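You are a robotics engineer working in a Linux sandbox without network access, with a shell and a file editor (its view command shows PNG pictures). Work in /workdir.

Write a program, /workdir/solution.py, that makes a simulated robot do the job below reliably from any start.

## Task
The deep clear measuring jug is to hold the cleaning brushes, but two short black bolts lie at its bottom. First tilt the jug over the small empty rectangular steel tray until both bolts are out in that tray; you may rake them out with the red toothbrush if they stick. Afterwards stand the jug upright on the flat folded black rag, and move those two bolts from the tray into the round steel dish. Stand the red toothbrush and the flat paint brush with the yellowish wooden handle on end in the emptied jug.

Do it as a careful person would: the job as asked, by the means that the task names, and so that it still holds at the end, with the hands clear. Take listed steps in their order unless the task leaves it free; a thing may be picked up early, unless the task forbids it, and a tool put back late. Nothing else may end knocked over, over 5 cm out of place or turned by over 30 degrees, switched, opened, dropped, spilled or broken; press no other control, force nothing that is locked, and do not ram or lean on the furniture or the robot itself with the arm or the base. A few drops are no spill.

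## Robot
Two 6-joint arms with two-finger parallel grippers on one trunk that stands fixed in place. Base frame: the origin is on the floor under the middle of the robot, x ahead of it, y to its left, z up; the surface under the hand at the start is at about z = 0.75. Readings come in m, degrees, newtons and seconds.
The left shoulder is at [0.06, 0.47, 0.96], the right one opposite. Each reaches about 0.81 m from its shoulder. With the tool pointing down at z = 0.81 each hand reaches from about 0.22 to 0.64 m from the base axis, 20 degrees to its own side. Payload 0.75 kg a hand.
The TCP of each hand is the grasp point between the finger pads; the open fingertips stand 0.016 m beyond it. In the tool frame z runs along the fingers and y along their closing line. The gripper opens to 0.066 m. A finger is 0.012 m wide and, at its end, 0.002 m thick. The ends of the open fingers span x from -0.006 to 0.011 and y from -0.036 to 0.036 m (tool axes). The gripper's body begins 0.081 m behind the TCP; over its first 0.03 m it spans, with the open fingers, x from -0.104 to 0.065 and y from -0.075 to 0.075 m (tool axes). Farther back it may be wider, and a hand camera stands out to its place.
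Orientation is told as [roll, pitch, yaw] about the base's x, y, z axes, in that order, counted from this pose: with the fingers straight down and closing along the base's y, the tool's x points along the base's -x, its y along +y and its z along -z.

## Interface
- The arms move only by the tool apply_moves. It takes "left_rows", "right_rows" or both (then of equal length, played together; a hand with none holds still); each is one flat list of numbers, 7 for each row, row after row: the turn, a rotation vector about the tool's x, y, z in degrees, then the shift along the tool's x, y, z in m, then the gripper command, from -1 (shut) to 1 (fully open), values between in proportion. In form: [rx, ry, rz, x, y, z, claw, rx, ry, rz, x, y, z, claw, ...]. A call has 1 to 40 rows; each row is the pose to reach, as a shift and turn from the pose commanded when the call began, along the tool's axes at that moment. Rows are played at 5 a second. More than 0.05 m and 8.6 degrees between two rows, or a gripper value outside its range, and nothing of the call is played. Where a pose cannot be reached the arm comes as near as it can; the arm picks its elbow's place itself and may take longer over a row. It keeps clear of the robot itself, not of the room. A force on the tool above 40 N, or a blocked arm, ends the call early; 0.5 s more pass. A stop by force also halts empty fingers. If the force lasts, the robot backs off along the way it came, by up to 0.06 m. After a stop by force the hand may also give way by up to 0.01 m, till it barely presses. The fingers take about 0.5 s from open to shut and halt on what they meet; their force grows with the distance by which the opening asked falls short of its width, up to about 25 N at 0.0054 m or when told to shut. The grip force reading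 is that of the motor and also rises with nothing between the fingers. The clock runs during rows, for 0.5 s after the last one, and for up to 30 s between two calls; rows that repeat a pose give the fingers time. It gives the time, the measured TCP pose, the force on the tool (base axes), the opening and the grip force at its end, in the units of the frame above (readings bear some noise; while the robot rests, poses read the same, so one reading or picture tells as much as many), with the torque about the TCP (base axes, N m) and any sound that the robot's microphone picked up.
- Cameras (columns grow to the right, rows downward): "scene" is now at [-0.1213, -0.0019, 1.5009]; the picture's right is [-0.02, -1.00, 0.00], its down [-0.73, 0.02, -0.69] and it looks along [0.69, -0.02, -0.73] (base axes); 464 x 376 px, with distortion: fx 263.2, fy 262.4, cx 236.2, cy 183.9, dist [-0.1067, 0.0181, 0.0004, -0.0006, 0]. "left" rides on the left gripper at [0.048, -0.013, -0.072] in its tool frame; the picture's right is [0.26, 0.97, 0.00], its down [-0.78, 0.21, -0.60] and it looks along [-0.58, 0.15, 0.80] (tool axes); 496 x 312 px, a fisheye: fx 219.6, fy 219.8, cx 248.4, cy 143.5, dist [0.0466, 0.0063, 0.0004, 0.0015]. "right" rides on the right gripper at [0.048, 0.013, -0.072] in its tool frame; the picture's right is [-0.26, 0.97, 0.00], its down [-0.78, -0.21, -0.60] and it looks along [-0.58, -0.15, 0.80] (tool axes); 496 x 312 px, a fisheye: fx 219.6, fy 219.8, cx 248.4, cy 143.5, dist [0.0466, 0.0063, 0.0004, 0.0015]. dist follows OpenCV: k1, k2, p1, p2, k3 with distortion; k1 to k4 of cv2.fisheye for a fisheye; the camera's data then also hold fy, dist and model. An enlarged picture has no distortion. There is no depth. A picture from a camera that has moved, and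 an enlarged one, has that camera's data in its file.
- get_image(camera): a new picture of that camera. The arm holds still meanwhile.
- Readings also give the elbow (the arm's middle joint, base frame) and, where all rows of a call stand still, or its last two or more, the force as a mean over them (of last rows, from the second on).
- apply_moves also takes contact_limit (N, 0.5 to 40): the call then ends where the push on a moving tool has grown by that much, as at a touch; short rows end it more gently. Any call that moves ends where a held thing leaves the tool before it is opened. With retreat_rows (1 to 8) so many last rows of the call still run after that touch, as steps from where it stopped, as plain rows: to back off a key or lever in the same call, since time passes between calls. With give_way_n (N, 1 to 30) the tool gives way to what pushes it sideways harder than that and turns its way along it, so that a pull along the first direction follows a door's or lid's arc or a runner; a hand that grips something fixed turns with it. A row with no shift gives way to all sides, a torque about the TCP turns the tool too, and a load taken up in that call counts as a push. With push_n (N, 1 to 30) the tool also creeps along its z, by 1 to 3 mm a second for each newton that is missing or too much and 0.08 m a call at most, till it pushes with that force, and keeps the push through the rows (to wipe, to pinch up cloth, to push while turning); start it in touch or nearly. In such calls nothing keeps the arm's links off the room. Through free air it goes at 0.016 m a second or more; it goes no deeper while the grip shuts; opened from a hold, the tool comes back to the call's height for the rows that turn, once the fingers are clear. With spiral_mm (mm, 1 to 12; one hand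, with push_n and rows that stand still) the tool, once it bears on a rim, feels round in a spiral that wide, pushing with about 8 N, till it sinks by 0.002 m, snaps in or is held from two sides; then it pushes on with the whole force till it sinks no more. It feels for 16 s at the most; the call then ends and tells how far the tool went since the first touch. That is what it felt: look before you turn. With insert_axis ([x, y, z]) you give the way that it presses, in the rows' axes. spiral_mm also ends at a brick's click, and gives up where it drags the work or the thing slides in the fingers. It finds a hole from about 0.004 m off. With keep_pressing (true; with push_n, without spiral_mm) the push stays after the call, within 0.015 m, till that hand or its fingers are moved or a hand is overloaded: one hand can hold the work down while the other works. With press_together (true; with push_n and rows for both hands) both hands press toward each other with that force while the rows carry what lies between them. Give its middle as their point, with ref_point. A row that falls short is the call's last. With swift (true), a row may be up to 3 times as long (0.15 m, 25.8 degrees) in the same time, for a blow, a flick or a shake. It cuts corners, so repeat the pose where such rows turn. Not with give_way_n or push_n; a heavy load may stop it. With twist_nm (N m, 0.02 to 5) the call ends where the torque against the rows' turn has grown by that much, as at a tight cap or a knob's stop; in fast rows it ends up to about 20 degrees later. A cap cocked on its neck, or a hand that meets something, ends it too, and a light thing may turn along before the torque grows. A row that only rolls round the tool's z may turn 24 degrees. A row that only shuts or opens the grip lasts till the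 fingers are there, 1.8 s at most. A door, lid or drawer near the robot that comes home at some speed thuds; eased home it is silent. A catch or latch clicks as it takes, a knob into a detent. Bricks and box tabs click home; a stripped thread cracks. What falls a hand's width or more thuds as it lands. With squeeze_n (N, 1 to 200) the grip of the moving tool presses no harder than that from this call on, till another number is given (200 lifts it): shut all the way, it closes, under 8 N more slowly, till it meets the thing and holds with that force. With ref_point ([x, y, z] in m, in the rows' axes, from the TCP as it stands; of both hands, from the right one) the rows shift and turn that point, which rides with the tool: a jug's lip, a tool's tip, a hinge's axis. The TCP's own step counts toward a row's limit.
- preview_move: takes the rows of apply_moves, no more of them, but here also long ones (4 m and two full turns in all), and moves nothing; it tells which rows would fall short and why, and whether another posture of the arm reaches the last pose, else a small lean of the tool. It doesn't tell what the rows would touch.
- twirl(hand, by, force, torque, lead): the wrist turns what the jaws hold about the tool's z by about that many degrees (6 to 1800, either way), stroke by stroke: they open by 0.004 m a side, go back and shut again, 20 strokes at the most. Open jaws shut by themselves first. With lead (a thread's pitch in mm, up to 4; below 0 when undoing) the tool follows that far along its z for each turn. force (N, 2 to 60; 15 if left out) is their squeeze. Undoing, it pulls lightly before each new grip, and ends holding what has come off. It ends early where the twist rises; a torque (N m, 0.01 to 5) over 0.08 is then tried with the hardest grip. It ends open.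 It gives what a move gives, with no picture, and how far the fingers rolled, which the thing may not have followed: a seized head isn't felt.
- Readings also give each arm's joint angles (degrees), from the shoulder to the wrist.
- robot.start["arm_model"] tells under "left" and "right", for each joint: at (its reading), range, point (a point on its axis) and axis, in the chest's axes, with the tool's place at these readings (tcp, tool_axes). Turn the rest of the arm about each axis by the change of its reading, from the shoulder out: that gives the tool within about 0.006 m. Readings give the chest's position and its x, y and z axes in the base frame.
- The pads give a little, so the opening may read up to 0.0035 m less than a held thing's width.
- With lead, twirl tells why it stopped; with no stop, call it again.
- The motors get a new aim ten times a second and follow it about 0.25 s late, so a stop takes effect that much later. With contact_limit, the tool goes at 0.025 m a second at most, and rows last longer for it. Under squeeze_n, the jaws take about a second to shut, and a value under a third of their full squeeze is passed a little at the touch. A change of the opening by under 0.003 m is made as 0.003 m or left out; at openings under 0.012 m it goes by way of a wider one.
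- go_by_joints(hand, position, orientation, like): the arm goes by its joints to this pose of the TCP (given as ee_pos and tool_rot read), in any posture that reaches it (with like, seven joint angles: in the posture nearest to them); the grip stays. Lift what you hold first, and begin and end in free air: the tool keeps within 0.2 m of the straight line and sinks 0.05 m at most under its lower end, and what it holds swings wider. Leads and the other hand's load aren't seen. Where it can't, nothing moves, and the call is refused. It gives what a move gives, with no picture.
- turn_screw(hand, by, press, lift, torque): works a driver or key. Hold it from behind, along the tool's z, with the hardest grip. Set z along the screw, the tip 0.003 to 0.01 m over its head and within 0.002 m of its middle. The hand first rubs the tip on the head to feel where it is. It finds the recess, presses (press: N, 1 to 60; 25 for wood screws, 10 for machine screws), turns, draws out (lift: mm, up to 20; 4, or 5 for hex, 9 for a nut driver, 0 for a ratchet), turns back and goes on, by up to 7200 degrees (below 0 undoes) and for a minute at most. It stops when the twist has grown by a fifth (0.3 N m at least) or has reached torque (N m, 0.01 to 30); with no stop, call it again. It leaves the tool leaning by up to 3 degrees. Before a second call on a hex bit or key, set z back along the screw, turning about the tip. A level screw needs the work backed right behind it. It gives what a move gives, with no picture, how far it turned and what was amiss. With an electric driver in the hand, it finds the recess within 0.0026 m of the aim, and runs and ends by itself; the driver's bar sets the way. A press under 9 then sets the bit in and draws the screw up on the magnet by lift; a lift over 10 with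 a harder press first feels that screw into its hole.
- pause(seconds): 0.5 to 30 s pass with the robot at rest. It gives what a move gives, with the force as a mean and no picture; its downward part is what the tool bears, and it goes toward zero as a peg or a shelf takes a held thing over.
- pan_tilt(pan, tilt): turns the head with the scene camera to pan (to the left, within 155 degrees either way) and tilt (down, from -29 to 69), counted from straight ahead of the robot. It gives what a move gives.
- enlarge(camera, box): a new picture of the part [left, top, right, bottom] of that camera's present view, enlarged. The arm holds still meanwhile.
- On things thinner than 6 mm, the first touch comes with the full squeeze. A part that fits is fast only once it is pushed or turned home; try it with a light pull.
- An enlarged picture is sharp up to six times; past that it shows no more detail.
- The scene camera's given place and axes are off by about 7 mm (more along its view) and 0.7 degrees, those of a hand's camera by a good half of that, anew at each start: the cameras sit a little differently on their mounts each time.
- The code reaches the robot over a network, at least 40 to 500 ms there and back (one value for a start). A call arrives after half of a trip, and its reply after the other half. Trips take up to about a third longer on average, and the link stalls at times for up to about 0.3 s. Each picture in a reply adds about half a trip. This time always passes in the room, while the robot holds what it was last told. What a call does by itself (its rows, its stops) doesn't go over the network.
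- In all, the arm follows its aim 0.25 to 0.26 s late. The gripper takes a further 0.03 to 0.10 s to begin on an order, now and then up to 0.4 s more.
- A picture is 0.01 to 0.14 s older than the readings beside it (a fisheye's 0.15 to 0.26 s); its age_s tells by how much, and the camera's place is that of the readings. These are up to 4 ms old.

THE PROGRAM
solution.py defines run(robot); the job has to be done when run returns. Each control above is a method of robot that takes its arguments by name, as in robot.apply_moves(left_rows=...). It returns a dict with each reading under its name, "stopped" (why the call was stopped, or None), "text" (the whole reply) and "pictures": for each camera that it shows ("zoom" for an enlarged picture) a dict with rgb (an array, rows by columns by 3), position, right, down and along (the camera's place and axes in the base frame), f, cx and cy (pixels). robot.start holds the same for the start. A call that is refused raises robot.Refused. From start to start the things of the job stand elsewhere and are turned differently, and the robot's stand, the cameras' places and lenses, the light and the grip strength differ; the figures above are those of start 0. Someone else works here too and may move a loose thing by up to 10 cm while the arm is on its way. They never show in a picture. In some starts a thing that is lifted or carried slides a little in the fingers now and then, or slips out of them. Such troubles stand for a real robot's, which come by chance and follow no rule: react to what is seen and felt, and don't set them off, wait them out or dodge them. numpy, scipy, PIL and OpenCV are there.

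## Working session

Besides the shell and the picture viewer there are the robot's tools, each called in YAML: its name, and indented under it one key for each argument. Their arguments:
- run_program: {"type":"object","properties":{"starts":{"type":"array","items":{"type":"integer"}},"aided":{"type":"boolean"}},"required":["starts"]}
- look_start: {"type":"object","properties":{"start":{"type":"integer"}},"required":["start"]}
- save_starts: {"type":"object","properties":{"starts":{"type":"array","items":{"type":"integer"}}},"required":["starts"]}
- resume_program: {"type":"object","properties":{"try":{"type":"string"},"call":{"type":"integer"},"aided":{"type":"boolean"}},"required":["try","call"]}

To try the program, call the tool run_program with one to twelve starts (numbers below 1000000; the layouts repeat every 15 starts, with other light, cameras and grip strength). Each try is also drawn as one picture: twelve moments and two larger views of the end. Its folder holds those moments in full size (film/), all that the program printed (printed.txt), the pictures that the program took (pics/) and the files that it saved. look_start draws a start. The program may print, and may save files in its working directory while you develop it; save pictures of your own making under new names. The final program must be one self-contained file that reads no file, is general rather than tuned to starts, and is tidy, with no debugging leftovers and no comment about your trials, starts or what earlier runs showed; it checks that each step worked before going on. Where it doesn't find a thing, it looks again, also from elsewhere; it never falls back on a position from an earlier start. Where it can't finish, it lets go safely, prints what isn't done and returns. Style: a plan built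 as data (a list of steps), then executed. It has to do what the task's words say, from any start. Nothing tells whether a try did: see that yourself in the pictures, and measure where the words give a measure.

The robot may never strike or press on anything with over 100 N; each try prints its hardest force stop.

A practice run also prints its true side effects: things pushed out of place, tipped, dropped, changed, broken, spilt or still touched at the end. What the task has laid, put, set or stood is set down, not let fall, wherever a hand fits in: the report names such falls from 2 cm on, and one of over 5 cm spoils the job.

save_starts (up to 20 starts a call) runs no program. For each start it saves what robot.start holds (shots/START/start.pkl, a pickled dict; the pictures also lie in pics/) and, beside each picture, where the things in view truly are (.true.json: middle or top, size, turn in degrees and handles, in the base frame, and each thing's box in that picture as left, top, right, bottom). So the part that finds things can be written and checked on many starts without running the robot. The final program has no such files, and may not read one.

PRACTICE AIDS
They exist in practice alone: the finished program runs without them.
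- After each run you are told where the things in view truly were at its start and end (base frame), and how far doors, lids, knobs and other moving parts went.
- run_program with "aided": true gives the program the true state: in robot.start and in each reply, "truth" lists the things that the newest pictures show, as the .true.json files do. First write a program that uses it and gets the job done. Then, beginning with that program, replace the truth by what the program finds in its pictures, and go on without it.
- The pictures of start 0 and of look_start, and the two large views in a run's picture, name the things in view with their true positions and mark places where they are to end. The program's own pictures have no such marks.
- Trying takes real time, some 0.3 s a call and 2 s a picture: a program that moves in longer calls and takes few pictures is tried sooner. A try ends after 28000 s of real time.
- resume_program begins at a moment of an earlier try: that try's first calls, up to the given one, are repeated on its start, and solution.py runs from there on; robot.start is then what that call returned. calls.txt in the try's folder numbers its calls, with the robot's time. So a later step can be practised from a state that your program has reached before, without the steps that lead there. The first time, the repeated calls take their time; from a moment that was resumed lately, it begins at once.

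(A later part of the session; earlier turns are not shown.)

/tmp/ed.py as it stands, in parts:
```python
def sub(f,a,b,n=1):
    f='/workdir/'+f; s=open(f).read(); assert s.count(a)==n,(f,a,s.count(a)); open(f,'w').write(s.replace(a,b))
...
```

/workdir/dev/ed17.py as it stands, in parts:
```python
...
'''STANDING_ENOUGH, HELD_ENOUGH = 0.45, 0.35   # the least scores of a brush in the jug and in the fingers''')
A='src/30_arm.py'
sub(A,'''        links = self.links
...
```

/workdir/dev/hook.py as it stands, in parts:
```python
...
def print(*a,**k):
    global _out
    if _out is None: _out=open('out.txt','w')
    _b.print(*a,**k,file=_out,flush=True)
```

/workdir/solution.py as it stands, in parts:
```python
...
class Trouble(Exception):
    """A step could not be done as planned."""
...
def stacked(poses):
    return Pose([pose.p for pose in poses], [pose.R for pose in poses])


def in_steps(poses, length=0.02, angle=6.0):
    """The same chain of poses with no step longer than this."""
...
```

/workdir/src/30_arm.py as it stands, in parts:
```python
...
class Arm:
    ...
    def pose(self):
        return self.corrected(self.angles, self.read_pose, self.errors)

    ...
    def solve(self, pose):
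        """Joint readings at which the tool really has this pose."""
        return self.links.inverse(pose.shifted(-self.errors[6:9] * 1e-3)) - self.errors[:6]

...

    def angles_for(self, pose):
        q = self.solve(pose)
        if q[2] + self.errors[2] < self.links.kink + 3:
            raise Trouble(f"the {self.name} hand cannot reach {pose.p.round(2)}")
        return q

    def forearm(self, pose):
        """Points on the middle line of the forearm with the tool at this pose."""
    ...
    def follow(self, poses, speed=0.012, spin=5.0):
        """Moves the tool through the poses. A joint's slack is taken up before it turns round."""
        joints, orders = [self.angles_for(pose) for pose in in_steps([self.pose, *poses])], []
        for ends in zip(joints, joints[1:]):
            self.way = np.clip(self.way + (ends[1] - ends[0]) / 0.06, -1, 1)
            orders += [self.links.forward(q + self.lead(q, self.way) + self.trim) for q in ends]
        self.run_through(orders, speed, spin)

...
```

```bash
cd /workdir && cat src/60_planning.py src/27_shapes.py; cat runs/032_start212/printed.txt
```

```text
# ---------------------------------------------------------------- grasps and ways

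# the tool's pose in the thing's own axes, the opening, and how far the hand comes along its fingers
Grasp = namedtuple("Grasp", "pose opening stroke cost")
Hold = namedtuple("Hold", "arm name grasp")
# for each way a thing's poses from the approach to the aim, and whether it rests there without the hand
Ways = namedtuple("Ways", "poses cost rests", defaults=[True])
HOVER = 0.045                               # a hand looks once more from this far off its aim
TIGHT, ROOMY = 0.003, 0.010                 # the least clearance, and the one beyond which more is of no use


def fingertips_at(point, axes):
    return Pose(point - axes @ TIP, axes)


def backed(pose, by):
    """A tool pose drawn back along the fingers."""
    return pose.shifted(-by * pose.R[..., 2])


def resting_grasp(point, axes, opening, cost):
    """A grasp of a flat thing, with the fingers down on what it lies on."""
    pose = fingertips_at(point, axes)
    lowest = pose(np.concatenate(hand_parts(opening)[:2]))[:, 2].min()
    return Grasp(pose.raised(-lowest - 0.0015), opening, HOVER, cost)


def jug_grasps():
    """Grips of the handle from either side, with one finger between it and the wall."""
    kinds = ((75, 0, 0.097, 0), (82, 0, 0.104, 0.1), (65, 180, 0.097, 0.4))
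    for azimuth, (lean, roll, z, cost) in itertools.product((-90, 90), kinds):
        axes = aim(azimuth, lean, roll)
        yield Grasp(fingertips_at([-0.0955, 0.0, z] + 0.011 * axes[:, 2], axes), 0.031, 0.075, cost)


def brush_grasps(name):
    """Grasps near the end of the handle and, mainly to shift a brush, elsewhere along it."""
    for lean, sideways in itertools.product((40, 47, 30), (0, -10, 10)):
        cost = abs(lean - 40) / 50 + abs(sideways) / 15
        yield resting_grasp([BRUSHES[name][0] + 0.021, 0, 0], turn([sideways, 0, 0]) @ aim(0, lean), 0.032, cost)
    for x, askew, opening, cost in ((-0.04, 0, 0.03, 2), (-0.015, 0, 0.03, 2), (-0.068, 0, 0.03, 3),
                                    (0.03, 0, 0.044, 3), (0.062, 0, 0.044, 4), (-0.015, 0, 0.022, 4),
                                    (-0.068, 45, 0.04, 6), (-0.068, -45, 0.04, 6)):
        for lean, sideways, roll in itertools.product((0, -20, 20, -42, 42), (0, -8, 8, -15, 15), (0, 180)):
            yield resting_grasp([x, 0, 0], turn([sideways, 0, 0]) @ aim(askew, lean, roll), opening,
                                cost + (sideways / 10) ** 2 + (abs(lean) > 20))


def bolt_grasps():
    """Grasps across the bolt and, where there is no room for that, by its two ends or askew."""
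    kinds = [(0, 0.028, 0, 0), (0, 0.02, 0, 0.3), (0, 0.024, -0.005, 0.4), (25, 0.028, 0, 0.5), (-25, 0.028, 0, 0.5),
             (90, 0.036, 0, 0.6), (90, 0.042, 0.003, 0.8), (90, 0.042, -0.003, 0.8)]
    kinds += [(askew, 0.03, aside, 1.5) for askew in (-70, -45, -20, 0, 20, 45, 70, 90) for aside in (-0.005, 0.005)]
    for askew, opening, aside, cost in kinds:
        for lean, roll in itertools.product((0, -20, 20, -35, 35), (0, 180)):
            yield resting_grasp(aside * heading(askew), aim(askew, lean, roll), opening, cost + abs(lean) / 60)


GRASPS = {"jug": list(jug_grasps()), "bolt": list(bolt_grasps()),
          **{name: list(brush_grasps(name)) for name in BRUSHES}}


def from_above(aims, height=HOVER):
    """Ways straight down to aims, given as pairs of a pose and a cost."""
    poses, costs = zip(*aims)
    lifts = stacked([lying(0, 0, 0, z) for z in np.linspace(height, 0, int(height / 0.03) + 2)])
    return Ways(lifts @ stacked(poses)[:, None], np.array(costs))


def pouring_ways(tray, most):
    """Ways to tip the jug over its spout by so many degrees, the lip low over the tray."""
    def tipped(azimuth, tilt):
        axes = about_z(azimuth) @ about_y(tilt)
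        height = np.interp(tilt, (0, 25, 60, 90, 110), (0.205, 0.18, 0.12, 0.05, 0.03))
        return Pose(tray.p - 0.055 * heading(azimuth) + height * UP - axes @ JUG_LIP, axes)

    azimuths = np.arange(0, 360, 10)
    return Ways(stacked([stacked([tipped(a, tilt) for tilt in np.linspace(0, most, 11)]) for a in azimuths]),
                0.5 * np.abs(np.sin(np.radians(azimuths - tray.yaw))), rests=False)


def rag_ways(rag):
    """Ways to stand the jug on the middle of the rag's wide part."""
    return from_above((lying(*rag(RAG_MIDDLE)[:2], yaw, TABLE + FLOORS["rag"][1]), 0) for yaw in range(0, 360, 10))


def basin_ways(name, basin):
    """Ways to bring a bolt down to the floor of the dish or the tray; the higher ones are a last resort."""
    def aims():
        gaps, spots = ((0.003, 0.0), (0.008, 0.3), (0.025, 2.0)), [*ring(0.018, 8), (0.0, 0.0)]
        for (gap, cost), spot, yaw, pitch in itertools.product(gaps, spots, range(0, 360, 20), range(-54, 55, 6)):
            place = basin.p + [*spot, FLOORS[name][1] + gap + abs(pitch) / 6000]
            yield Pose(place, about_z(yaw) @ about_y(pitch)), cost + abs(pitch) / 200

    return from_above(aims(), 0.05)


def standing(name, foot, toward, lean, facing):
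    """The pose of a brush on its bristles, leaning toward one azimuth and with its upper side to another."""
    axes = turn(lean * heading(toward + 90)) @ about_z(facing) @ about_y(90)
    return Pose(foot - axes @ [BRUSHES[name][1], 0.0, BRUSH_MIDDLE], axes)


def showing_ways(name, eye, start, end):
    """Ways to hold a brush on end, half turned to the eye, that lie near the line from a start to an end."""
    poses, costs = [], []
    for x, y, side in itertools.product((0.3, 0.35), np.arange(-0.2, 0.25, 0.05), (-55, 55)):
        foot = np.array([x, y, CRUISE])
        poses.append(standing(name, foot, 0, 0, bearing(foot - eye) + side))
        costs.append(3 * (span(start, foot) + span(foot, end)))
    return Ways(stacked(poses)[:, None], np.array(costs), rests=False)


def jug_ways(jug, name):
    """Ways to lower a brush into the jug until its bristles nearly touch the floor."""
    def aims():
        for gap, facing, turned in itertools.product((0.003, 0.012), range(0, 360, 15), range(0, 360, 45)):
            for lean, shift, cost in ((9, 0.019, 0.0), (12, 0.008, 0.3), (0, 0.02, 0.3)):
                foot = jug.p + (JUG_FLOOR + gap) * UP + shift * heading(facing + turned)
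                yield standing(name, foot, facing + turned, lean, facing), cost + 40 * gap

    return from_above(aims(), JUG_HEIGHT + 0.02)


def spare_ways(name, home, room):
    """Ways to set a thing aside on the bare strip of the bench from the jug's first place to the front."""
    spots = [lying(home[0] - back, home[1] + aside, yaw) for back in (0.0, 0.05, 0.1) for aside in (0.0, -0.05, 0.05)
             for yaw in range(0, 360, 20)]
    gaps = np.array([room.clearance(spot(SOLIDS[name][::3]), 0.04) for spot in spots])
    return from_above(zip(spots, np.where(gaps > 0.012, 1 - gaps / 0.04, 5.0)))


def bare(hold):
    return hand_outline(hold.grasp.opening)


def carried(hold):
    """The hand and what it holds, in tool axes."""
    load = SOLIDS[hold.name]
    return np.r_[bare(hold), hold.grasp.pose.inverse()(load[::len(load) // 600 + 1])]


def comfort(arm, chains):
    """Up to one for chains of tool poses that keep the joints off their limits."""
    slack = arm.slack(chains)
    return np.where(slack > 4, np.minimum(slack, 20) / 20, -np.inf)


def freedom(arm, poses, outline, room, wanted):
    """Up to one for tool poses, reached from above, with room all round; minus infinity if less than wanted."""
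    clear = ROOMY
    for pose in (*poses[::-1], poses[0].raised(0.05), poses[0].raised(0.1)):
        clear = min(clear, room.clearance(pose(outline), ROOMY), pose(HAND_CORNERS)[:, 2].min() - TABLE - 0.006)
        if clear < max(TIGHT, wanted * ROOMY):
            return -np.inf
    for pose in (poses[0], poses[-1]):
        read = arm.links.forward(arm.solve(pose))       # the robot keeps clear of itself by its own readings
        if off_robot(read(outline)) < -0.001 or room.clearance(arm.forearm(pose), 0.06) < 0.045 or arm.gets_stuck(pose):
            return -np.inf
    return clear / ROOMY


def legs(hold, ways, shape):
    """The tool's chains on the ways, and those of the open hand at their ends, each with the outline that moves."""
    chains = ways.poses @ hold.grasp.pose
    strokes = stacked([lying(0, 0, 0, -share * hold.grasp.stroke) for share in (1.0, 0.5, 0.0)])
    return [(chains, shape(hold))] + [(chains[:, -1:] @ strokes, bare(hold))] * ways.rests


def best_way(holds, ways, room, least=-np.inf, shape=carried):
    """The way that suits all the holds best, and its merit; None if no way has more merit than the least."""
    if least >= 2 * len(holds):
        return None, least
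    moves, chosen = [(hold.arm, legs(hold, ways, shape)) for hold in holds], None
    hopes = sum(1 + np.min([comfort(arm, chains) for chains, _ in parts], 0) for arm, parts in moves) - ways.cost
    for k in np.argsort(-hopes):
        merit = hopes[k]
        if merit <= least + 0.02:
            break
        for arm, parts in moves:
            free = 1.0
            for chains, outline in parts:
                if merit + free - 1 > least:
                    free = min(free, freedom(arm, chains[k], outline, room, least - merit + 1))
            merit += free - 1
        if merit > least:
            least, chosen = merit, ways.poses[k]
    return chosen, least


def best_first(rated):
    return sorted(rated, key=lambda pair: -pair[0])


def rated_holds(arms, name, ways, room, least=-np.inf, shape=carried):
    """The holds with which a thing can go one of the ways, each after its merit, the best one first."""
    rated = []
    for arm, grasp in itertools.product(arms, GRASPS[name]):
        hold = Hold(arm, name, grasp)
        way, merit = best_way([hold], ways, room, least + grasp.cost, shape)
        if way is not None:
            rated.append((merit - grasp.cost, hold))
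    return best_first(rated)


def best_hold(starts, ways, room):
    """Of rated holds, the one that best goes one of the ways, or None, and the merit of both parts."""
    least, chosen = 0.0, None
    for merit, hold in starts:
        way, finish = best_way([hold], ways, room, least - merit)
        if way is not None:
            least, chosen = merit + finish, hold
    return chosen, least


def best_detour(starts, finishes, spare, room):
    """Of rated holds, one with which to set a thing aside so that another can finish, and the way; or None."""
    least, chosen = -np.inf, None
    for (merit, hold), (finish, second) in itertools.product(starts[:32], finishes[:8]):
        way, between = best_way([hold, second], spare, room, max(least - merit - finish, 2.0))
        if way is not None:
            least, chosen = merit + between + finish, (hold, way)
    return chosen


# ---------------------------------------------------------------- solid shapes, as clouds of points

BEAM_FRONT, BEAM_TOP = 0.187, 0.84          # the beam that carries the arms
POST, POST_RADIUS = (0.06, 0.47, 0.96), 0.115       # the top of the left arm's foot; the right one stands opposite
TIP = np.array([0.0045, 0.0, 0.016])        # between the fingertips, in tool axes


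def loft(sections, spacing):
    """Points on the skin that joins outlines given in mm, each with its height."""
    rings = [np.c_[outline, np.full(len(outline), z)] for outline, z in sections]

    def between(a, b):
        return np.linspace(a, b, int(np.linalg.norm(b - a, axis=-1).max() / spacing) + 2)

    skin = np.concatenate([between(a, b) for a, b in zip(rings, rings[1:])])
    points = np.concatenate([between(skin[:, k - 1], skin[:, k]).reshape(-1, 3) for k in range(skin.shape[1])])
    return 1e-3 * points[np.unique(np.round(points / spacing), axis=0, return_index=True)[1]]


def square(x0, x1, y0, y1):
    return np.array([[x0, y0], [x1, y0], [x1, y1], [x0, y1]], float)


def block(x0, x1, y0, y1, z0, z1, spacing):
    return loft([(square(x0, x1, y0, y1), z) for z in (z0, z1)], spacing)


# height, x range, and inner and outer face of a finger
FINGER = loft([(square(*outline), z) for z, *outline in (
    (16, -1, 10, 0, 2), (0, -7, 12, 1.4, 9), (-20, -15, 17, 3, 18), (-40, -24, 21, 4.8, 27),
    (-52, -27, 28, 5.8, 28), (-75, -20, 20, 7.7, 28))], 4)
HAND_BODY = (block(-22, 22, -76, 76, -73, -100, 10), block(20, 66, -26, 26, -70, -105, 10),
             block(-115, -20, -22, 22, -92, -138, 10), block(-40, 40, -40, 40, -100, -235, 16))
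HAND_CORNERS = np.concatenate(HAND_BODY)[ConvexHull(np.concatenate(HAND_BODY)).vertices]


def hand_parts(opening):
    return [(FINGER + [0, opening / 2, 0]) * [1, side, 1] for side in (-1, 1)] + list(HAND_BODY)


def hand_outline(opening):
    return np.concatenate(hand_parts(opening))


JUG_HANDLE = np.r_[block(-90, -58, -10, 10, 129, 139, 3), block(-101, -90, -10, 10, 25, 135, 3)]
JUG_CONTENTS = loft([(ring(48, 16), 3), (ring(72, 16), 170)], 60)       # the space that standing brushes may take
SOLIDS = {
    "jug": np.r_[loft([(ring(50), 0), (ring(58), 130), (JUG_RIM, 144.5)], 3), JUG_HANDLE],
    "tray": loft([(rounded_box(*size), z) for z, *size in (
        (3, 115, 76, 12), (8, 120, 81, 16), (33, 128, 90, 24), (33, 140.5, 102.5, 35))], 2),
    "dish": loft([(ring(58), 12), (ring(71), 38), (ring(75), 41)], 3),
    "rag": loft([(np.array(RAG_OUTLINE[:6]), z) for z in (0, 14)], 4),
    "toothbrush": np.r_[block(-82, 53, -5, 5, 0, 9, 3), block(53, 81, -6, 6, 0, 15, 3)],
    "paint brush": np.r_[block(-75, 0, -8, 8, 0, 9, 3), block(0, 76, -14, 14, 0, 9, 3)],
    "bolt": np.r_[block(-11.5, 6, -3.5, 3.5, 0, 8, 2), block(6, 11.5, -5.5, 5.5, 0, 11, 2)]}


def off_robot(points):
    """How far the points stay from the beam and from the feet of the arms."""
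    x, y, z = points.T
    beam = np.maximum(x - BEAM_FRONT, z - BEAM_TOP)
    posts = np.maximum(np.hypot(x - POST[0], abs(y) - POST[1]) - POST_RADIUS, z - POST[2])
    return min(beam.min(), posts.min())


class Room:
    """Tells how far points are from the robot and from things, given as pairs of a name and a pose."""

    def __init__(self, things):
        self.tree = KDTree(np.concatenate([np.zeros((1, 3))] + [pose(SOLIDS[name]) for name, pose in things]))

    def clearance(self, points, enough=0.015):
        return min(off_robot(points), enough, self.tree.query(points, distance_upper_bound=enough)[0].min())


def rests_on(name, pose, points, inset=0.0):
    """Which of the points lie over the floor of the tray, the dish or the rag, at least so far from its edge."""
    corners = np.array(FLOORS[name][0], np.float32)
    local = 1e3 * pose.inverse()(points)[..., :2]
    inside = [cv2.pointPolygonTest(corners, (x, y), True) >= 1e3 * inset for x, y in local.reshape(-1, 2)]
    return np.reshape(inside, local.shape[:-1])


While trying to move the second bolt into the dish: the right arm was stopped: stopped in row 6 (right hand): the force on the tool passed its limit at 40 N (the readings are from after the stop); the commanded pose is now the measured one.
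While trying to move the second bolt into the dish: the right arm was stopped: stopped in row 3 (right hand): the force on the tool passed its limit at 40 N (the readings are from after the stop); the commanded pose is now the measured one.
The job is done.
```

```bash
cd /workdir && cp -r src src_032 && cp solution.py solution_032.py && cat dev/ed.py && python3 - <<'EOF'
import sys; sys.path.insert(0,'dev')
from ed import sub
sub('src/30_arm.py','''    def angles_for(self, pose):
        q = self.solve(pose)
        if q[2] + self.errors[2] < self.links.kink + 3:
            raise Trouble(f"the {self.name} hand cannot reach {pose.p.round(2)}")
        return q

''','')
sub('src/30_arm.py','''        joints, orders = [self.angles_for(pose) for pose in in_steps([self.pose, *poses])], []
''','''        joints, orders = self.solve(stacked(in_steps([self.pose, *poses]))), []
        if joints[-1, 2] + self.errors[2] < self.links.kink + 3:
            raise Trouble(f"the {self.name} hand cannot reach {poses[-1].p.round(2)}")
''')
EOF
grep -n "angles_for" -r src dev/*.py; cat build.sh; cat dev/sheet.py
```

```text
def sub(f,a,b,n=1):
    f='/workdir/'+f; s=open(f).read(); assert s.count(a)==n,(f,a,s.count(a)); open(f,'w').write(s.replace(a,b))
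def between(f,a,b,new):
    f='/workdir/'+f; s=open(f).read(); i=s.index(a); j=s.index(b,i+1) if b else len(s); open(f,'w').write(s[:i]+new+s[j:])
dev/ed16.py:30:        start, end = (self.angles_for(pose) for pose in ends)
dev/ed3.py:38:        joints, orders = [self.angles_for(pose) for pose in in_steps([self.pose, *poses])], []
dev/sol.py:804:    def angles_for(self, pose):
dev/sol.py:858:        joints, orders = [self.angles_for(pose) for pose in in_steps([self.pose, *poses])], []
#!/bin/bash
# build.sh            -> final file;  build.sh extra.py ... -> with development hooks
cd /workdir
if [ $# -eq 0 ]; then cat src/*.py > solution.py; else cat src/*.py dev/hook.py "$@" > solution.py; fi
cat src/*.py > dev/sol.py
python3 -m py_compile solution.py
import sys,glob,cv2,numpy as np,os
run,lo,hi,cols,w=sys.argv[1],*map(int,sys.argv[2:6])
fs=[f for f in sorted(glob.glob(f'/workdir/runs/{run}/pics/*.png')) if lo<=int(os.path.basename(f).split('_')[0])<=hi]
tiles=[]
for f in fs:
    im=cv2.imread(f); s=min(w/im.shape[1],0.75*w/im.shape[0]); im=cv2.resize(im,None,fx=s,fy=s,interpolation=cv2.INTER_AREA)
    t=np.zeros((int(0.75*w)+1,w+1,3),np.uint8); t[:im.shape[0],:im.shape[1]]=im; cv2.putText(t,os.path.basename(f)[:-4],(2,12),0,0.45,(0,255,255)); tiles.append(t)
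while len(tiles)%cols: tiles.append(tiles[0]*0)
cv2.imwrite('/workdir/v/a.png',np.vstack([np.hstack(tiles[i:i+cols]) for i in range(0,len(tiles),cols)])); print(len(fs))
```

View /workdir/runs/032_start212/film.png

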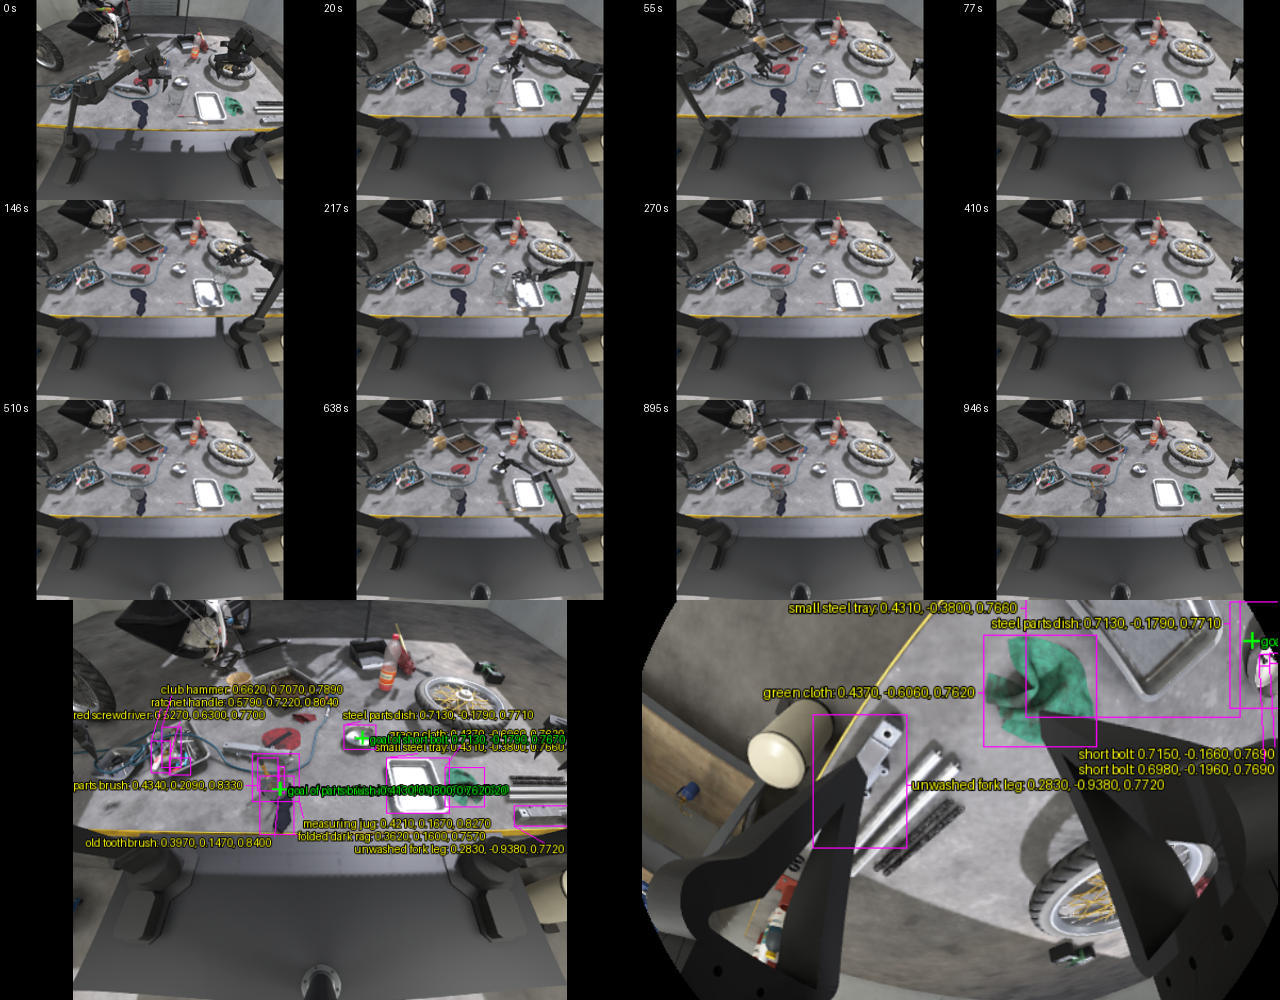

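```bash
cd /workdir/dev && export OMP_NUM_THREADS=1 OPENBLAS_NUM_THREADS=1; sed -n 160,275p ../runs/032_start212/calls.txt | awk '{printf "%s:%s:%s ", $1,$2,substr($4,1,5)}'; echo; ls ../runs/032_start212/pics | grep png | awk -F_ '$1>=170 && $1<=290' | tr '\n' ' '; cat dbg.py hook.py
```

```text
160:397.9:apply 161:399.1:apply 162:401.1:apply 163:402.7:apply 164:405.2:apply 165:409.8:apply 166:410.3:enlar 167:412.4:apply 168:416.7:apply 169:417.0:enlar 170:418.1:enlar 171:419.2:enlar 172:420.5:enlar 173:425.8:apply 174:426.1:enlar 175:426.9:enlar 176:430.5:apply 177:430.8:enlar 178:432.1:enlar 179:433.2:enlar 180:434.4:enlar 181:447.8:apply 182:451.3:apply 183:451.6:enlar 184:453.7:apply 185:454.0:enlar 186:456.4:apply 187:458.1:apply 188:459.9:apply 189:461.5:apply 190:463.6:apply 191:468.3:apply 192:468.6:enlar 193:469.1:get_i 194:471.4:apply 195:473.5:apply 196:475.3:apply 197:476.5:apply 198:477.8:apply 199:479.8:apply 200:482.1:apply 201:487.1:apply 202:488.8:apply 203:490.9:apply 204:492.1:apply 205:493.7:apply 206:495.3:apply 207:497.7:apply 208:501.4:apply 209:501.7:enlar 210:502.2:enlar 211:502.6:enlar 212:503.1:enlar 213:503.6:enlar 214:504.0:enlar 215:509.7:enlar 216:511.8:apply 217:516.4:apply 218:516.7:enlar 219:517.7:enlar 220:518.9:enlar 221:520.1:enlar 222:523.0:apply 223:523.3:enlar 224:526.3:apply 225:526.6:enlar 226:529.7:apply 227:530.0:enlar 228:532.8:apply 229:533.1:enlar 230:535.3:apply 231:540.0:apply 232:540.3:enlar 233:540.8:enlar 234:541.3:enlar 235:541.7:enlar 236:542.2:enlar 237:542.6:enlar 238:548.7:enlar 239:553.7:apply 240:554.0:enlar 241:555.1:enlar 242:556.4:enlar 243:557.8:enlar 244:561.0:apply 245:561.3:enlar 246:564.7:apply 247:565.0:enlar 248:568.5:apply 249:568.8:enlar 250:571.5:apply 251:571.8:enlar 252:577.7:apply 253:578.0:enlar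 254:578.9:enlar 255:583.8:apply 256:584.1:enlar 257:585.8:enlar 258:587.4:enlar 259:588.9:enlar 260:604.7:apply 261:610.8:apply 262:611.1:enlar 263:613.5:apply 264:613.9:enlar 265:616.6:apply 266:618.2:apply 267:619.9:apply 268:621.5:apply 269:623.3:apply 270:628.2:apply 271:628.5:enlar 272:629.0:get_i 273:632.5:apply 274:635.2:apply 275:636.5:apply 
174_zoom.png 178_zoom.png 187_zoom.png 188_right.png 198_zoom.png 202_zoom.png 203_zoom.png 204_zoom.png 205_zoom.png 207_zoom.png 208_zoom.png 210_zoom.png 211_zoom.png 213_zoom.png 214_zoom.png 217_zoom.png 219_zoom.png 227_zoom.png 228_right.png 245_zoom.png 246_zoom.png 247_zoom.png 248_zoom.png 249_zoom.png 250_zoom.png 251_zoom.png 255_zoom.png 256_zoom.png 257_zoom.png 258_zoom.png 260_zoom.png 262_zoom.png 264_zoom.png 266_zoom.png 270_zoom.png 271_zoom.png 272_zoom.png 273_zoom.png 274_zoom.png 275_zoom.png 276_zoom.png 278_zoom.png 279_zoom.png 280_zoom.png 281_zoom.png 283_zoom.png 285_zoom.png 288_zoom.png 290_zoom.png 

# ---- development: tracing of the job
def _P(p): return f"({p.p[0]:.3f},{p.p[1]:.3f},{p.p[2]:.3f} yaw {p.yaw:.0f} tilt {p.tilt:.0f})"
def _wrap(cls,name):
    f=getattr(cls,name)
    def g(self,*a,**k):
        old=_logged.tag; _logged.tag=name+''.join(' '+x for x in a if isinstance(x,str))+''.join(' '+x.name for x in a if isinstance(x,Hold))
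        t=_time.process_time(); print(f'> {_logged.tag}')
        h0=getattr(self,'hold',None)
        try: r=f(self,*a,**k)
        finally: tag,_logged.tag=_logged.tag,old
        if name=='show_brush' or name=='check_hold' and h0.name=='jug':
            d=h0.grasp.pose.inverse()@self.hold.grasp.pose
            print('   seat change mm',((d(TIP)-TIP)*1e3).round(1),'deg',turn_vector(d.R).round(1))
        if name=='count_bolts': print('   bolts',a[0],[_P(b) for b in self.bolts[a[0]]])
        if name in('finds_again','finds_bolt_again','take','sees_standing') and not r: print('   NO',tag)
        if _time.process_time()-t>8: print(f'< {tag} cpu {_time.process_time()-t:.0f}')
        return r
    setattr(cls,name,g)
for _c,_s in((Bench,'finds_again locate take_stock count_bolts finds_bolt_again stray_bolts sees_standing'),(Hands,'check_hold show_brush take bring put fetch let_go'),(Job,'recover pour stand_jug move_bolt stand_brush')):
    for _n in _s.split(): _wrap(_c,_n)
_spot=Bench.spot
def _spot2(self,views,name,*a,**k):
    r=_spot(self,views,name,*a,**k); print('   spot',name,len(views),_P(r[0]),round(float(r[1]),2)); return r
Bench.spot=_spot2
_sure=sure_bolts
def sure_bolts(c):
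    r=_sure(c); rest=[b.score for b in c if all(bolts_apart(b,o) for o in r)]
    print('   sure',[round(float(b.score),2) for b in r],'next',round(float(max(rest,default=0)),2)); return r
_fs=find_standing
def find_standing(v,name,jug):
    p,s=_fs(v,name,jug); print('   standing',name,len(v),round(float(s),2),'foot',((p([BRUSHES[name][1],0,0.0045])-jug.p)*1e3).round(),'lean',round(math.degrees(math.acos(-p.R[2,0]))),'toward',round(bearing(-p.R[:,0]))); return p,s
_look=Rig.look
def _look2(self,*a,**k):
    v=_look(self,*a,**k); _LOG[-1]['free']=np.packbits(v.free); 
    if _JOB: j=_JOB[0]; h=j.hands.hold; _LOG[-1]['things']={n:(p.p,p.R) for n,p in j.things.items()}; _LOG[-1]['hold']=h and (h.arm.name,h.name,h.grasp.pose.p,h.grasp.pose.R,h.arm.pose.p,h.arm.pose.R)
    return v
Rig.look=_look2
_JOB=[]
_init=Job.__init__
def _init2(self,robot): _init(self,robot); _JOB[:]=[self]
Job.__init__=_init2
_run=run
def run(robot):
    import traceback
    try: _run(robot)
    except Exception: print(traceback.format_exc()); raise
    finally:
        print('END clock',_JOB[0].rig.reading['clock'],'calls',_logged.n,'pictures',len(_LOG),'cpu',round(_time.process_time())); _save()
        _out.close(); _b.print(*[l for l in open('out.txt').read().split('\n') if l.startswith(('While','Not done','The ','END'))],sep='\n')
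_TN={'toothbrush':'old toothbrush','paint brush':'parts brush'}
_call2=Rig.call
def _call3(self,control,**a):
    r=_call2(self,control,**a)
    h=_JOB and _JOB[0].hands.hold
    if h and control=='apply_moves' and h.name in _TN:
        for t in r.get('truth') or []:
            if t['name']==_TN[h.name]:
                P=h.arm.pose@h.grasp.pose.inverse(); print('      truly',t['centre'],t['yaw'],'tilt',t.get('tilt'),'believed',_P(P))
    return r
Rig.call=_call3
_holds=Hands.holds
def _holds2(self,name):
    r=_holds(self,name); print('   holds',name,len(r),[(round(float(m),1),h.arm.name[0],h.grasp.cost) for m,h in r[:3]]); return r
Hands.holds=_holds2
_bl=brush_likeness
def brush_likeness(views,name,places,axes):
    r=_bl(views,name,places,axes)
    if len(places)==1 and _logged.tag.startswith('show'): print('   shown',name,r[:,0].round(2),'line',places[0].round(3),'lean',round(math.degrees(math.acos(-axes[0][2,0]))))
    return r


# ---- development only
import pickle as _pk, time as _time
_LOG=[]
np.set_printoptions(suppress=True,linewidth=200,precision=3)
_call=Rig.call
def _logged(self,control,**a):
    r=_call(self,control,**a); _logged.n+=1
    if control in('apply_moves','go_by_joints'):
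        for h in HANDS:
            if h+'_rows' in a or a.get('hand')==h:
                arm=self.arms[h]; P=arm.pose
                print(f"  #{_logged.n} t={r['clock']} {h[0]} n={len(a.get(h+'_rows',[]))//7} p={P.p.round(4)} z={P.R[:,2].round(2)} q={arm.angles.round()} w={r[h+'_gripper_width']} gf={r[h+'_finger_force']} F={r[h+'_ft_force']}",
                      *[l for l in r['text'].split('\n') if not l.startswith(('left_','right_','chest','head','clock','left joints','right joints'))])
    if r.get('pictures'):
        cam=a['camera']; pic=next(iter(r['pictures'].values())); e=self.eye(cam)
        _LOG.append(dict(n=_logged.n,cam=cam,pic=pic,eye=(e.p,e.R),truth=r.get('truth'),tag=_logged.tag,
                         read={k:v for k,v in self.reading.items() if k not in('pictures','truth','text')},
                         errors={h:x.errors.copy() for h,x in self.arms.items()},head=self.head_error.copy()))
    return r
_logged.n=0; _logged.tag=''
Rig.call=_logged
_calibrate=calibrate
def calibrate(views,shots,shifts):
    t=_time.process_time(); out=_calibrate(views,shots,shifts)
    print('shifts',shifts,'\nhead',out[0].round(2),'\nright',out[1]['right'].round(2),'\nleft',out[1]['left'].round(2),'\nsupport',out[2],'cpu',round(_time.process_time()-t,1))
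    return out
def _save(): _pk.dump(_LOG,open('log.pkl','wb'))
import builtins as _b
_out=None
def print(*a,**k):
    global _out
    if _out is None: _out=open('out.txt','w')
    _b.print(*a,**k,file=_out,flush=True)
```

```bash
cd /workdir/dev && export OMP_NUM_THREADS=1 OPENBLAS_NUM_THREADS=1; python3 sheet.py 032_start212 187 228 5 300
```

```text
17
```

View /workdir/v/a.png

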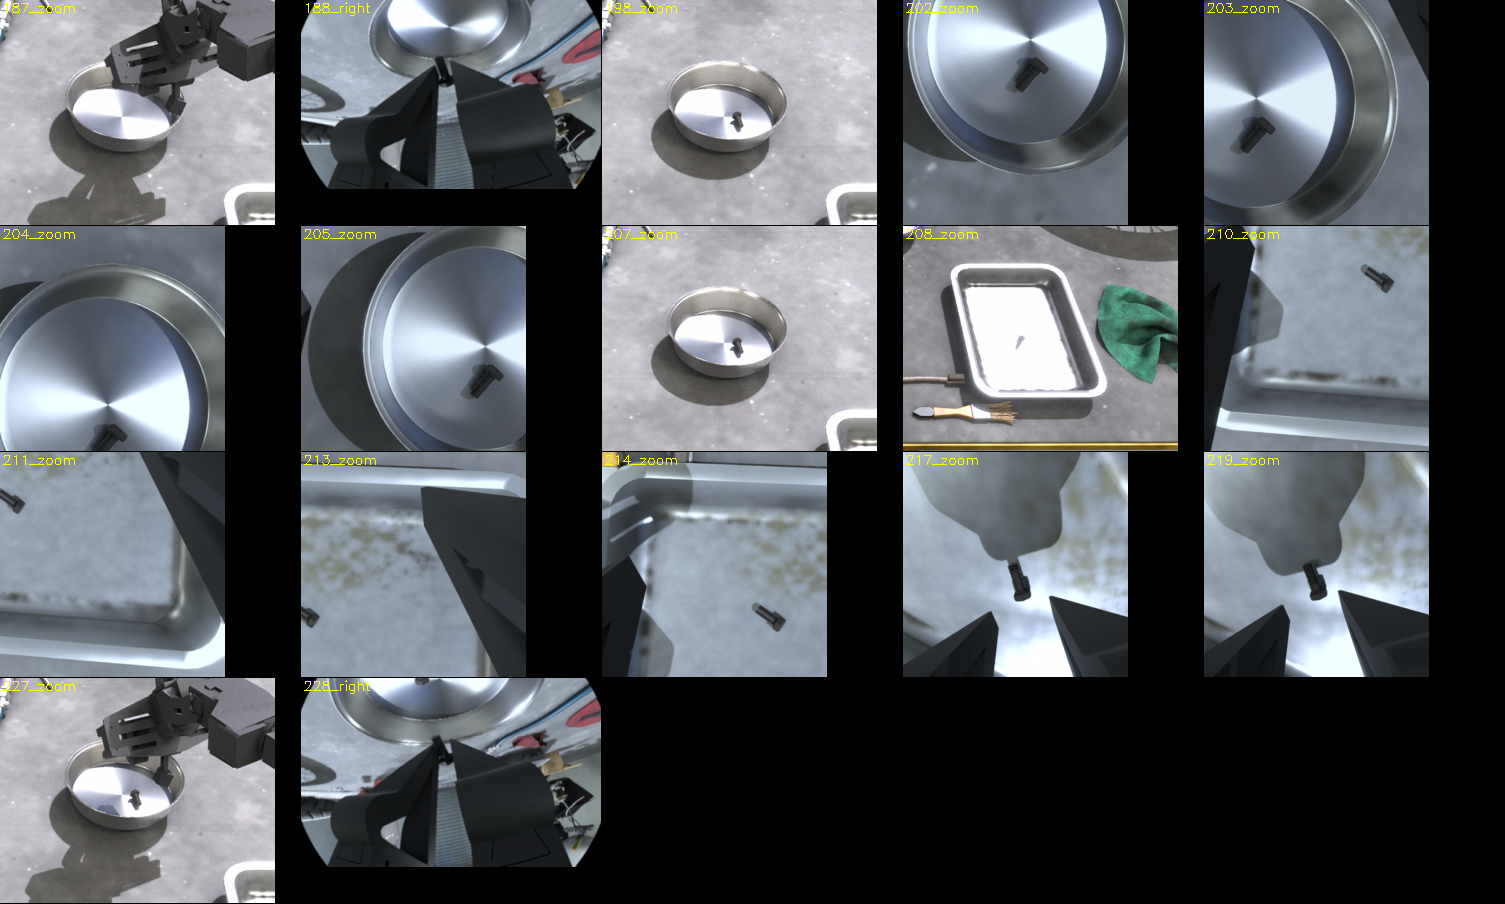

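```bash
cd /workdir && ./build.sh dev/dbg.py
```

```text
(no output)
```

run_program:
  starts: [205,212]
  aided: true

```text
start 205: the program ran to its end; ended at 752 s after 317 calls; force stops 0; side effects: none; picture: runs/034_start205/film.png
truly, at the start (base frame, m): measuring jug middle [0.45, -0.115, 0.822], turned -90.0 degrees; small steel tray middle [0.43, -0.38, 0.766], turned -90.0 degrees; folded dark rag middle [0.336, 0.141, 0.757], turned -75.0 degrees; short bolt middle [0.45, -0.092, 0.759], turned -90.0 degrees; steel parts dish middle [0.744, -0.264, 0.771], turned -90.0 degrees; short bolt middle [0.45, -0.132, 0.759], turned -90.0 degrees; old toothbrush middle [0.292, -0.106, 0.757], turned -146.0 degrees; parts brush middle [0.28, -0.257, 0.754], turned -90.0 degrees; green cloth middle [0.437, -0.605, 0.762], its own corners [[0.346, -0.63, 0.751], [0.424, -0.682, 0.751], [0.491, -0.572, 0.751], [0.333, -0.575, 0.751]], 46% lying open
truly, at the end (base frame, m): measuring jug middle [0.351, 0.077, 0.827], turned -61.0 degrees; small steel tray middle [0.431, -0.38, 0.766], turned -90.0 degrees; folded dark rag middle [0.336, 0.141, 0.757], turned -75.0 degrees; short bolt middle [0.723, -0.254, 0.769], turned -153.0 degrees; steel parts dish middle [0.744, -0.264, 0.771], turned -90.0 degrees; short bolt middle [0.743, -0.287, 0.769], turned -159.0 degrees; old toothbrush middle [0.373, 0.11, 0.84], turned -147.0 degrees; parts brush middle [0.328, 0.096, 0.834], turned -73.0 degrees; green cloth middle [0.437, -0.605, 0.762], its own corners [[0.346, -0.63, 0.751], [0.424, -0.682, 0.751], [0.491, -0.572, 0.751], [0.333, -0.575, 0.751]], 46% lying open; red screwdriver middle [0.527, 0.63, 0.77], turned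 -32.0 degrees; unwashed fork leg middle [0.283, -0.938, 0.772], turned -90.0 degrees; ratchet handle middle [0.579, 0.722, 0.804], turned -165.0 degrees; club hammer middle [0.662, 0.707, 0.789], turned -163.0 degrees
truly, parts that move: blow gun trigger turns from 0 (shut) to 20 (open) degrees: -0 at the start, -0 to -0 on the way, -0 at the end
The job is done.
END clock 752.3 calls 317 pictures 125 cpu 269

start 212: the program ran to its end; ended at 810 s after 317 calls; force stops 0; side effects: none; picture: runs/034_start212/film.png
truly, at the start (base frame, m): measuring jug middle [0.45, -0.115, 0.822], turned -90.0 degrees; small steel tray middle [0.43, -0.38, 0.766], turned -90.0 degrees; folded dark rag middle [0.362, 0.16, 0.757], turned 18.0 degrees; steel parts dish middle [0.713, -0.179, 0.771], turned -47.0 degrees; old toothbrush middle [0.34, -0.192, 0.757], turned -90.0 degrees; parts brush middle [0.28, -0.257, 0.754], turned -90.0 degrees
truly, at the end (base frame, m): measuring jug middle [0.416, 0.165, 0.827], turned -71.0 degrees; small steel tray middle [0.43, -0.38, 0.766], turned -90.0 degrees; folded dark rag middle [0.362, 0.16, 0.757], turned 18.0 degrees; short bolt middle [0.696, -0.189, 0.769], turned -171.0 degrees; steel parts dish middle [0.713, -0.179, 0.771], turned -47.0 degrees; short bolt middle [0.738, -0.174, 0.769], turned -160.0 degrees; old toothbrush middle [0.392, 0.146, 0.84], turned 59.0 degrees; parts brush middle [0.438, 0.199, 0.832], turned -149.0 degrees; green cloth middle [0.437, -0.606, 0.762], its own corners [[0.346, -0.63, 0.751], [0.424, -0.682, 0.751], [0.491, -0.572, 0.751], [0.333, -0.575, 0.751]], 46% lying open; red screwdriver middle [0.527, 0.63, 0.77], turned -32.0 degrees;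 unwashed fork leg middle [0.283, -0.938, 0.772], turned -90.0 degrees; ratchet handle middle [0.579, 0.722, 0.804], turned -165.0 degrees; club hammer middle [0.662, 0.707, 0.789], turned -163.0 degrees
truly, parts that move: blow gun trigger turns from 0 (shut) to 20 (open) degrees: -0 at the start, -0 to -0 on the way, -0 at the end
The job is done.
END clock 810.2 calls 317 pictures 125 cpu 302
```

```bash
cd /workdir && cp solution.py /tmp/traced.py && cat > solution.py <<'EOF'
def run(robot):
    print(robot.start.get("text"))
    print({k: v for k, v in robot.start.items() if k.startswith("right")})
EOF
cat runs/032_start212/calls.txt | sed -n 1,3p
```

```text
1 1.3 s pan_tilt
2 4.2 s apply_moves
3 8.5 s apply_moves
```

resume_program:
  try: "032_start212"
  call: 200
  aided: true

```text
start 212: the program ran to its end; ended at 482 s after 0 calls; force stops 1, the hardest at 40 N; side effects: bolt is still touched; picture: runs/035_start212/film.png
truly, at the start (base frame, m): measuring jug middle [0.45, -0.115, 0.822], turned -90.0 degrees; small steel tray middle [0.43, -0.38, 0.766], turned -90.0 degrees; folded dark rag middle [0.362, 0.16, 0.757], turned 18.0 degrees; steel parts dish middle [0.713, -0.179, 0.771], turned -47.0 degrees; old toothbrush middle [0.34, -0.192, 0.757], turned -90.0 degrees; parts brush middle [0.28, -0.257, 0.754], turned -90.0 degrees
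truly, at the end (base frame, m): measuring jug middle [0.421, 0.167, 0.827], turned -58.0 degrees; small steel tray middle [0.431, -0.38, 0.766], turned -90.0 degrees; folded dark rag middle [0.362, 0.16, 0.757], turned 18.0 degrees; short bolt middle [0.726, -0.181, 0.78], turned -146.0 degrees; steel parts dish middle [0.713, -0.179, 0.771], turned -47.0 degrees; short bolt middle [0.698, -0.196, 0.769], turned -168.0 degrees; old toothbrush middle [0.34, -0.192, 0.757], turned -90.0 degrees; parts brush middle [0.28, -0.257, 0.754], turned -90.0 degrees; crumpled red rag middle [0.891, 0.088, 0.759], its own corners [[0.841, 0.096, 0.755], [0.876, 0.028, 0.751], [0.862, 0.059, 0.753], [0.898, 0.158, 0.769]], 50% lying open; air blow gun middle [1.047, -0.033, 0.768], turned -10.0 degrees; blow gun trigger middle [1.04, -0.012, 0.767], turned to -0.0 degrees (shut 0.0, open 20.0); round red rag middle [0.721, 0.194, 0.753], its own corners [[0.627, 0.238, 0.753], [0.679, 0.103, 0.753], [0.811, 0.152, 0.753], [0.765, 0.287, 0.753]], 100% lying open; emery cloth strip middle [0.714, 0.205, 0.757], its own corners [[0.648, 0.248, 0.757], [0.756, 0.141, 0.756], [0.777, 0.159, 0.757], [0.669, 0.266, 0.757]], 100% lying open; red screwdriver middle [0.527, 0.63, 0.77], turned -32.0 degrees; long screwdriver middle [1.073, -0.055, 0.757], turned -159.0 degrees; ratchet handle middle [0.579, 0.722, 0.804], turned -165.0 degrees
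truly, parts that move: blow gun trigger turns from 0 (shut) to 20 (open) degrees: -0 at the start, -0 to -0 on the way, -0 at the end
clock: 482.1
left_ee_pos: [0.261, 0.6326, 1.0994]
left_tool_rot: [-0.2, 0.3, 35.0]
left_ft_force: [0.3, 0.1, -0.1]
left_ft_torque: [-0.01, 0.01, 0.01]
left_gripper_width: 0.066
left_finger_force: 0.1
left_joint angles: [-39.1, -18.4, 0.0, 101.6, 0.2, 97.2, -4.1]
left_elbow: [0.03, 0.4462, 1.263]
right_ee_pos: [0.7241, -0.1896, 0.7944]
right_tool_rot: [6.3, -42.8, 13.5]
right_ft_force: [15.6, 7.7, -1.4]
right_ft_torque: [-0.27, 0.33, 0.02]
right_gripper_width: 0.0103
right_finger_force: 24.4
right_joint angles: [22.9, 65.6, 0.0, 41.7, -0.2, 29.5, 7.0]
right_elbow: [0.334, -0.3542, 1.0301]
right joints allow a turn about the tool's z of: [170.0, -180.0]
chest position: [-0.0, 0.0001, 0.9599]
chest axes: [[1.0, 0.0, 0.0], [0.0, 1.0, 0.0], [0.0, 0.0, 1.0]]
head pan, tilt: [0.0, 55.1]
stops so far: 1, the hardest at 40 N
stopped in row 6 (right hand): the force on the tool passed its limit at 40 N (the readings are from after the stop); the commanded pose is now the measured one
{'right_ee_pos': [0.7241, -0.1896, 0.7944], 'right_tool_rot': [6.3, -42.8, 13.5], 'right_ft_force': [15.6, 7.7, -1.4], 'right_ft_torque': [-0.27, 0.33, 0.02], 'right_gripper_width': 0.0103, 'right_finger_force': 24.4, 'right_joint angles': [22.9, 65.6, 0.0, 41.7, -0.2, 29.5, 7.0], 'right_elbow': [0.334, -0.3542, 1.0301], "right joints allow a turn about the tool's z of": [170.0, -180.0]}
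```

resume_program:
  try: "032_start212"
  call: 230
  aided: true

```text
start 212: the program ran to its end; ended at 535 s after 0 calls; force stops 2, the hardest at 40 N; side effects: none; picture: runs/036_start212/film.png
truly, at the start (base frame, m): measuring jug middle [0.45, -0.115, 0.822], turned -90.0 degrees; small steel tray middle [0.43, -0.38, 0.766], turned -90.0 degrees; folded dark rag middle [0.362, 0.16, 0.757], turned 18.0 degrees; steel parts dish middle [0.713, -0.179, 0.771], turned -47.0 degrees; old toothbrush middle [0.34, -0.192, 0.757], turned -90.0 degrees; parts brush middle [0.28, -0.257, 0.754], turned -90.0 degrees
truly, at the end (base frame, m): measuring jug middle [0.421, 0.167, 0.827], turned -58.0 degrees; small steel tray middle [0.431, -0.38, 0.766], turned -90.0 degrees; folded dark rag middle [0.362, 0.16, 0.757], turned 18.0 degrees; short bolt middle [0.416, -0.369, 0.759], turned -150.0 degrees; steel parts dish middle [0.713, -0.179, 0.771], turned -47.0 degrees; short bolt middle [0.698, -0.196, 0.769], turned -168.0 degrees; old toothbrush middle [0.34, -0.192, 0.757], turned -90.0 degrees; parts brush middle [0.28, -0.257, 0.754], turned -90.0 degrees; crumpled red rag middle [0.891, 0.088, 0.759], its own corners [[0.841, 0.096, 0.755], [0.876, 0.028, 0.751], [0.862, 0.059, 0.753], [0.898, 0.158, 0.769]], 50% lying open; red screwdriver middle [0.527, 0.63, 0.77], turned -32.0 degrees; round red rag middle [0.721, 0.194, 0.753], its own corners [[0.627, 0.238, 0.753], [0.679, 0.103, 0.753], [0.811, 0.152, 0.753], [0.765, 0.287, 0.753]], 100% lying open; air blow gun middle [1.047, -0.033, 0.768], turned -10.0 degrees; emery cloth strip middle [0.714, 0.205, 0.757], its own corners [[0.648, 0.248, 0.757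], [0.756, 0.141, 0.756], [0.777, 0.159, 0.757], [0.669, 0.266, 0.757]], 100% lying open; ratchet handle middle [0.579, 0.722, 0.804], turned -165.0 degrees; blow gun trigger middle [1.04, -0.012, 0.767], turned to -0.0 degrees (shut 0.0, open 20.0); club hammer middle [0.662, 0.707, 0.789], turned -163.0 degrees
truly, parts that move: blow gun trigger turns from 0 (shut) to 20 (open) degrees: -0 at the start, -0 to -0 on the way, -0 at the end
clock: 535.3
left_ee_pos: [0.261, 0.6325, 1.0994]
left_tool_rot: [-0.2, 0.3, 35.0]
left_ft_force: [0.1, 0.3, -0.2]
left_ft_torque: [-0.01, 0.0, 0.01]
left_gripper_width: 0.066
left_finger_force: 0.1
left_joint angles: [-39.1, -18.4, 0.0, 101.6, 0.2, 97.2, -4.1]
left_elbow: [0.03, 0.4462, 1.263]
right_ee_pos: [0.6817, -0.1524, 0.9908]
right_tool_rot: [6.2, 43.4, -132.4]
right_ft_force: [-28.7, -13.0, -6.2]
right_ft_torque: [-0.16, 0.31, 0.11]
right_gripper_width: 0.066
right_finger_force: 0.1
right_joint angles: [24.3, 48.5, 0.0, 37.4, 12.6, 51.9, 155.1]
right_elbow: [0.301, -0.3612, 1.1141]
right joints allow a turn about the tool's z of: [20.0, -330.0]
chest position: [-0.0, 0.0001, 0.9599]
chest axes: [[1.0, -0.0001, 0.0], [0.0001, 1.0, 0.0], [0.0, 0.0, 1.0]]
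head pan, tilt: [0.0, 55.1]
stops so far: 2, the hardest at 40 N
stopped in row 3 (right hand): the force on the tool passed its limit at 40 N (the readings are from after the stop); the commanded pose is now the measured one
{'right_ee_pos': [0.6817, -0.1524, 0.9908], 'right_tool_rot': [6.2, 43.4, -132.4], 'right_ft_force': [-28.7, -13.0, -6.2], 'right_ft_torque': [-0.16, 0.31, 0.11], 'right_gripper_width': 0.066, 'right_finger_force': 0.1, 'right_joint angles': [24.3, 48.5, 0.0, 37.4, 12.6, 51.9, 155.1], 'right_elbow': [0.301, -0.3612, 1.1141], "right joints allow a turn about the tool's z of": [20.0, -330.0]}
```

```bash
cd /workdir && ./build.sh
```

```text
(no output)
```

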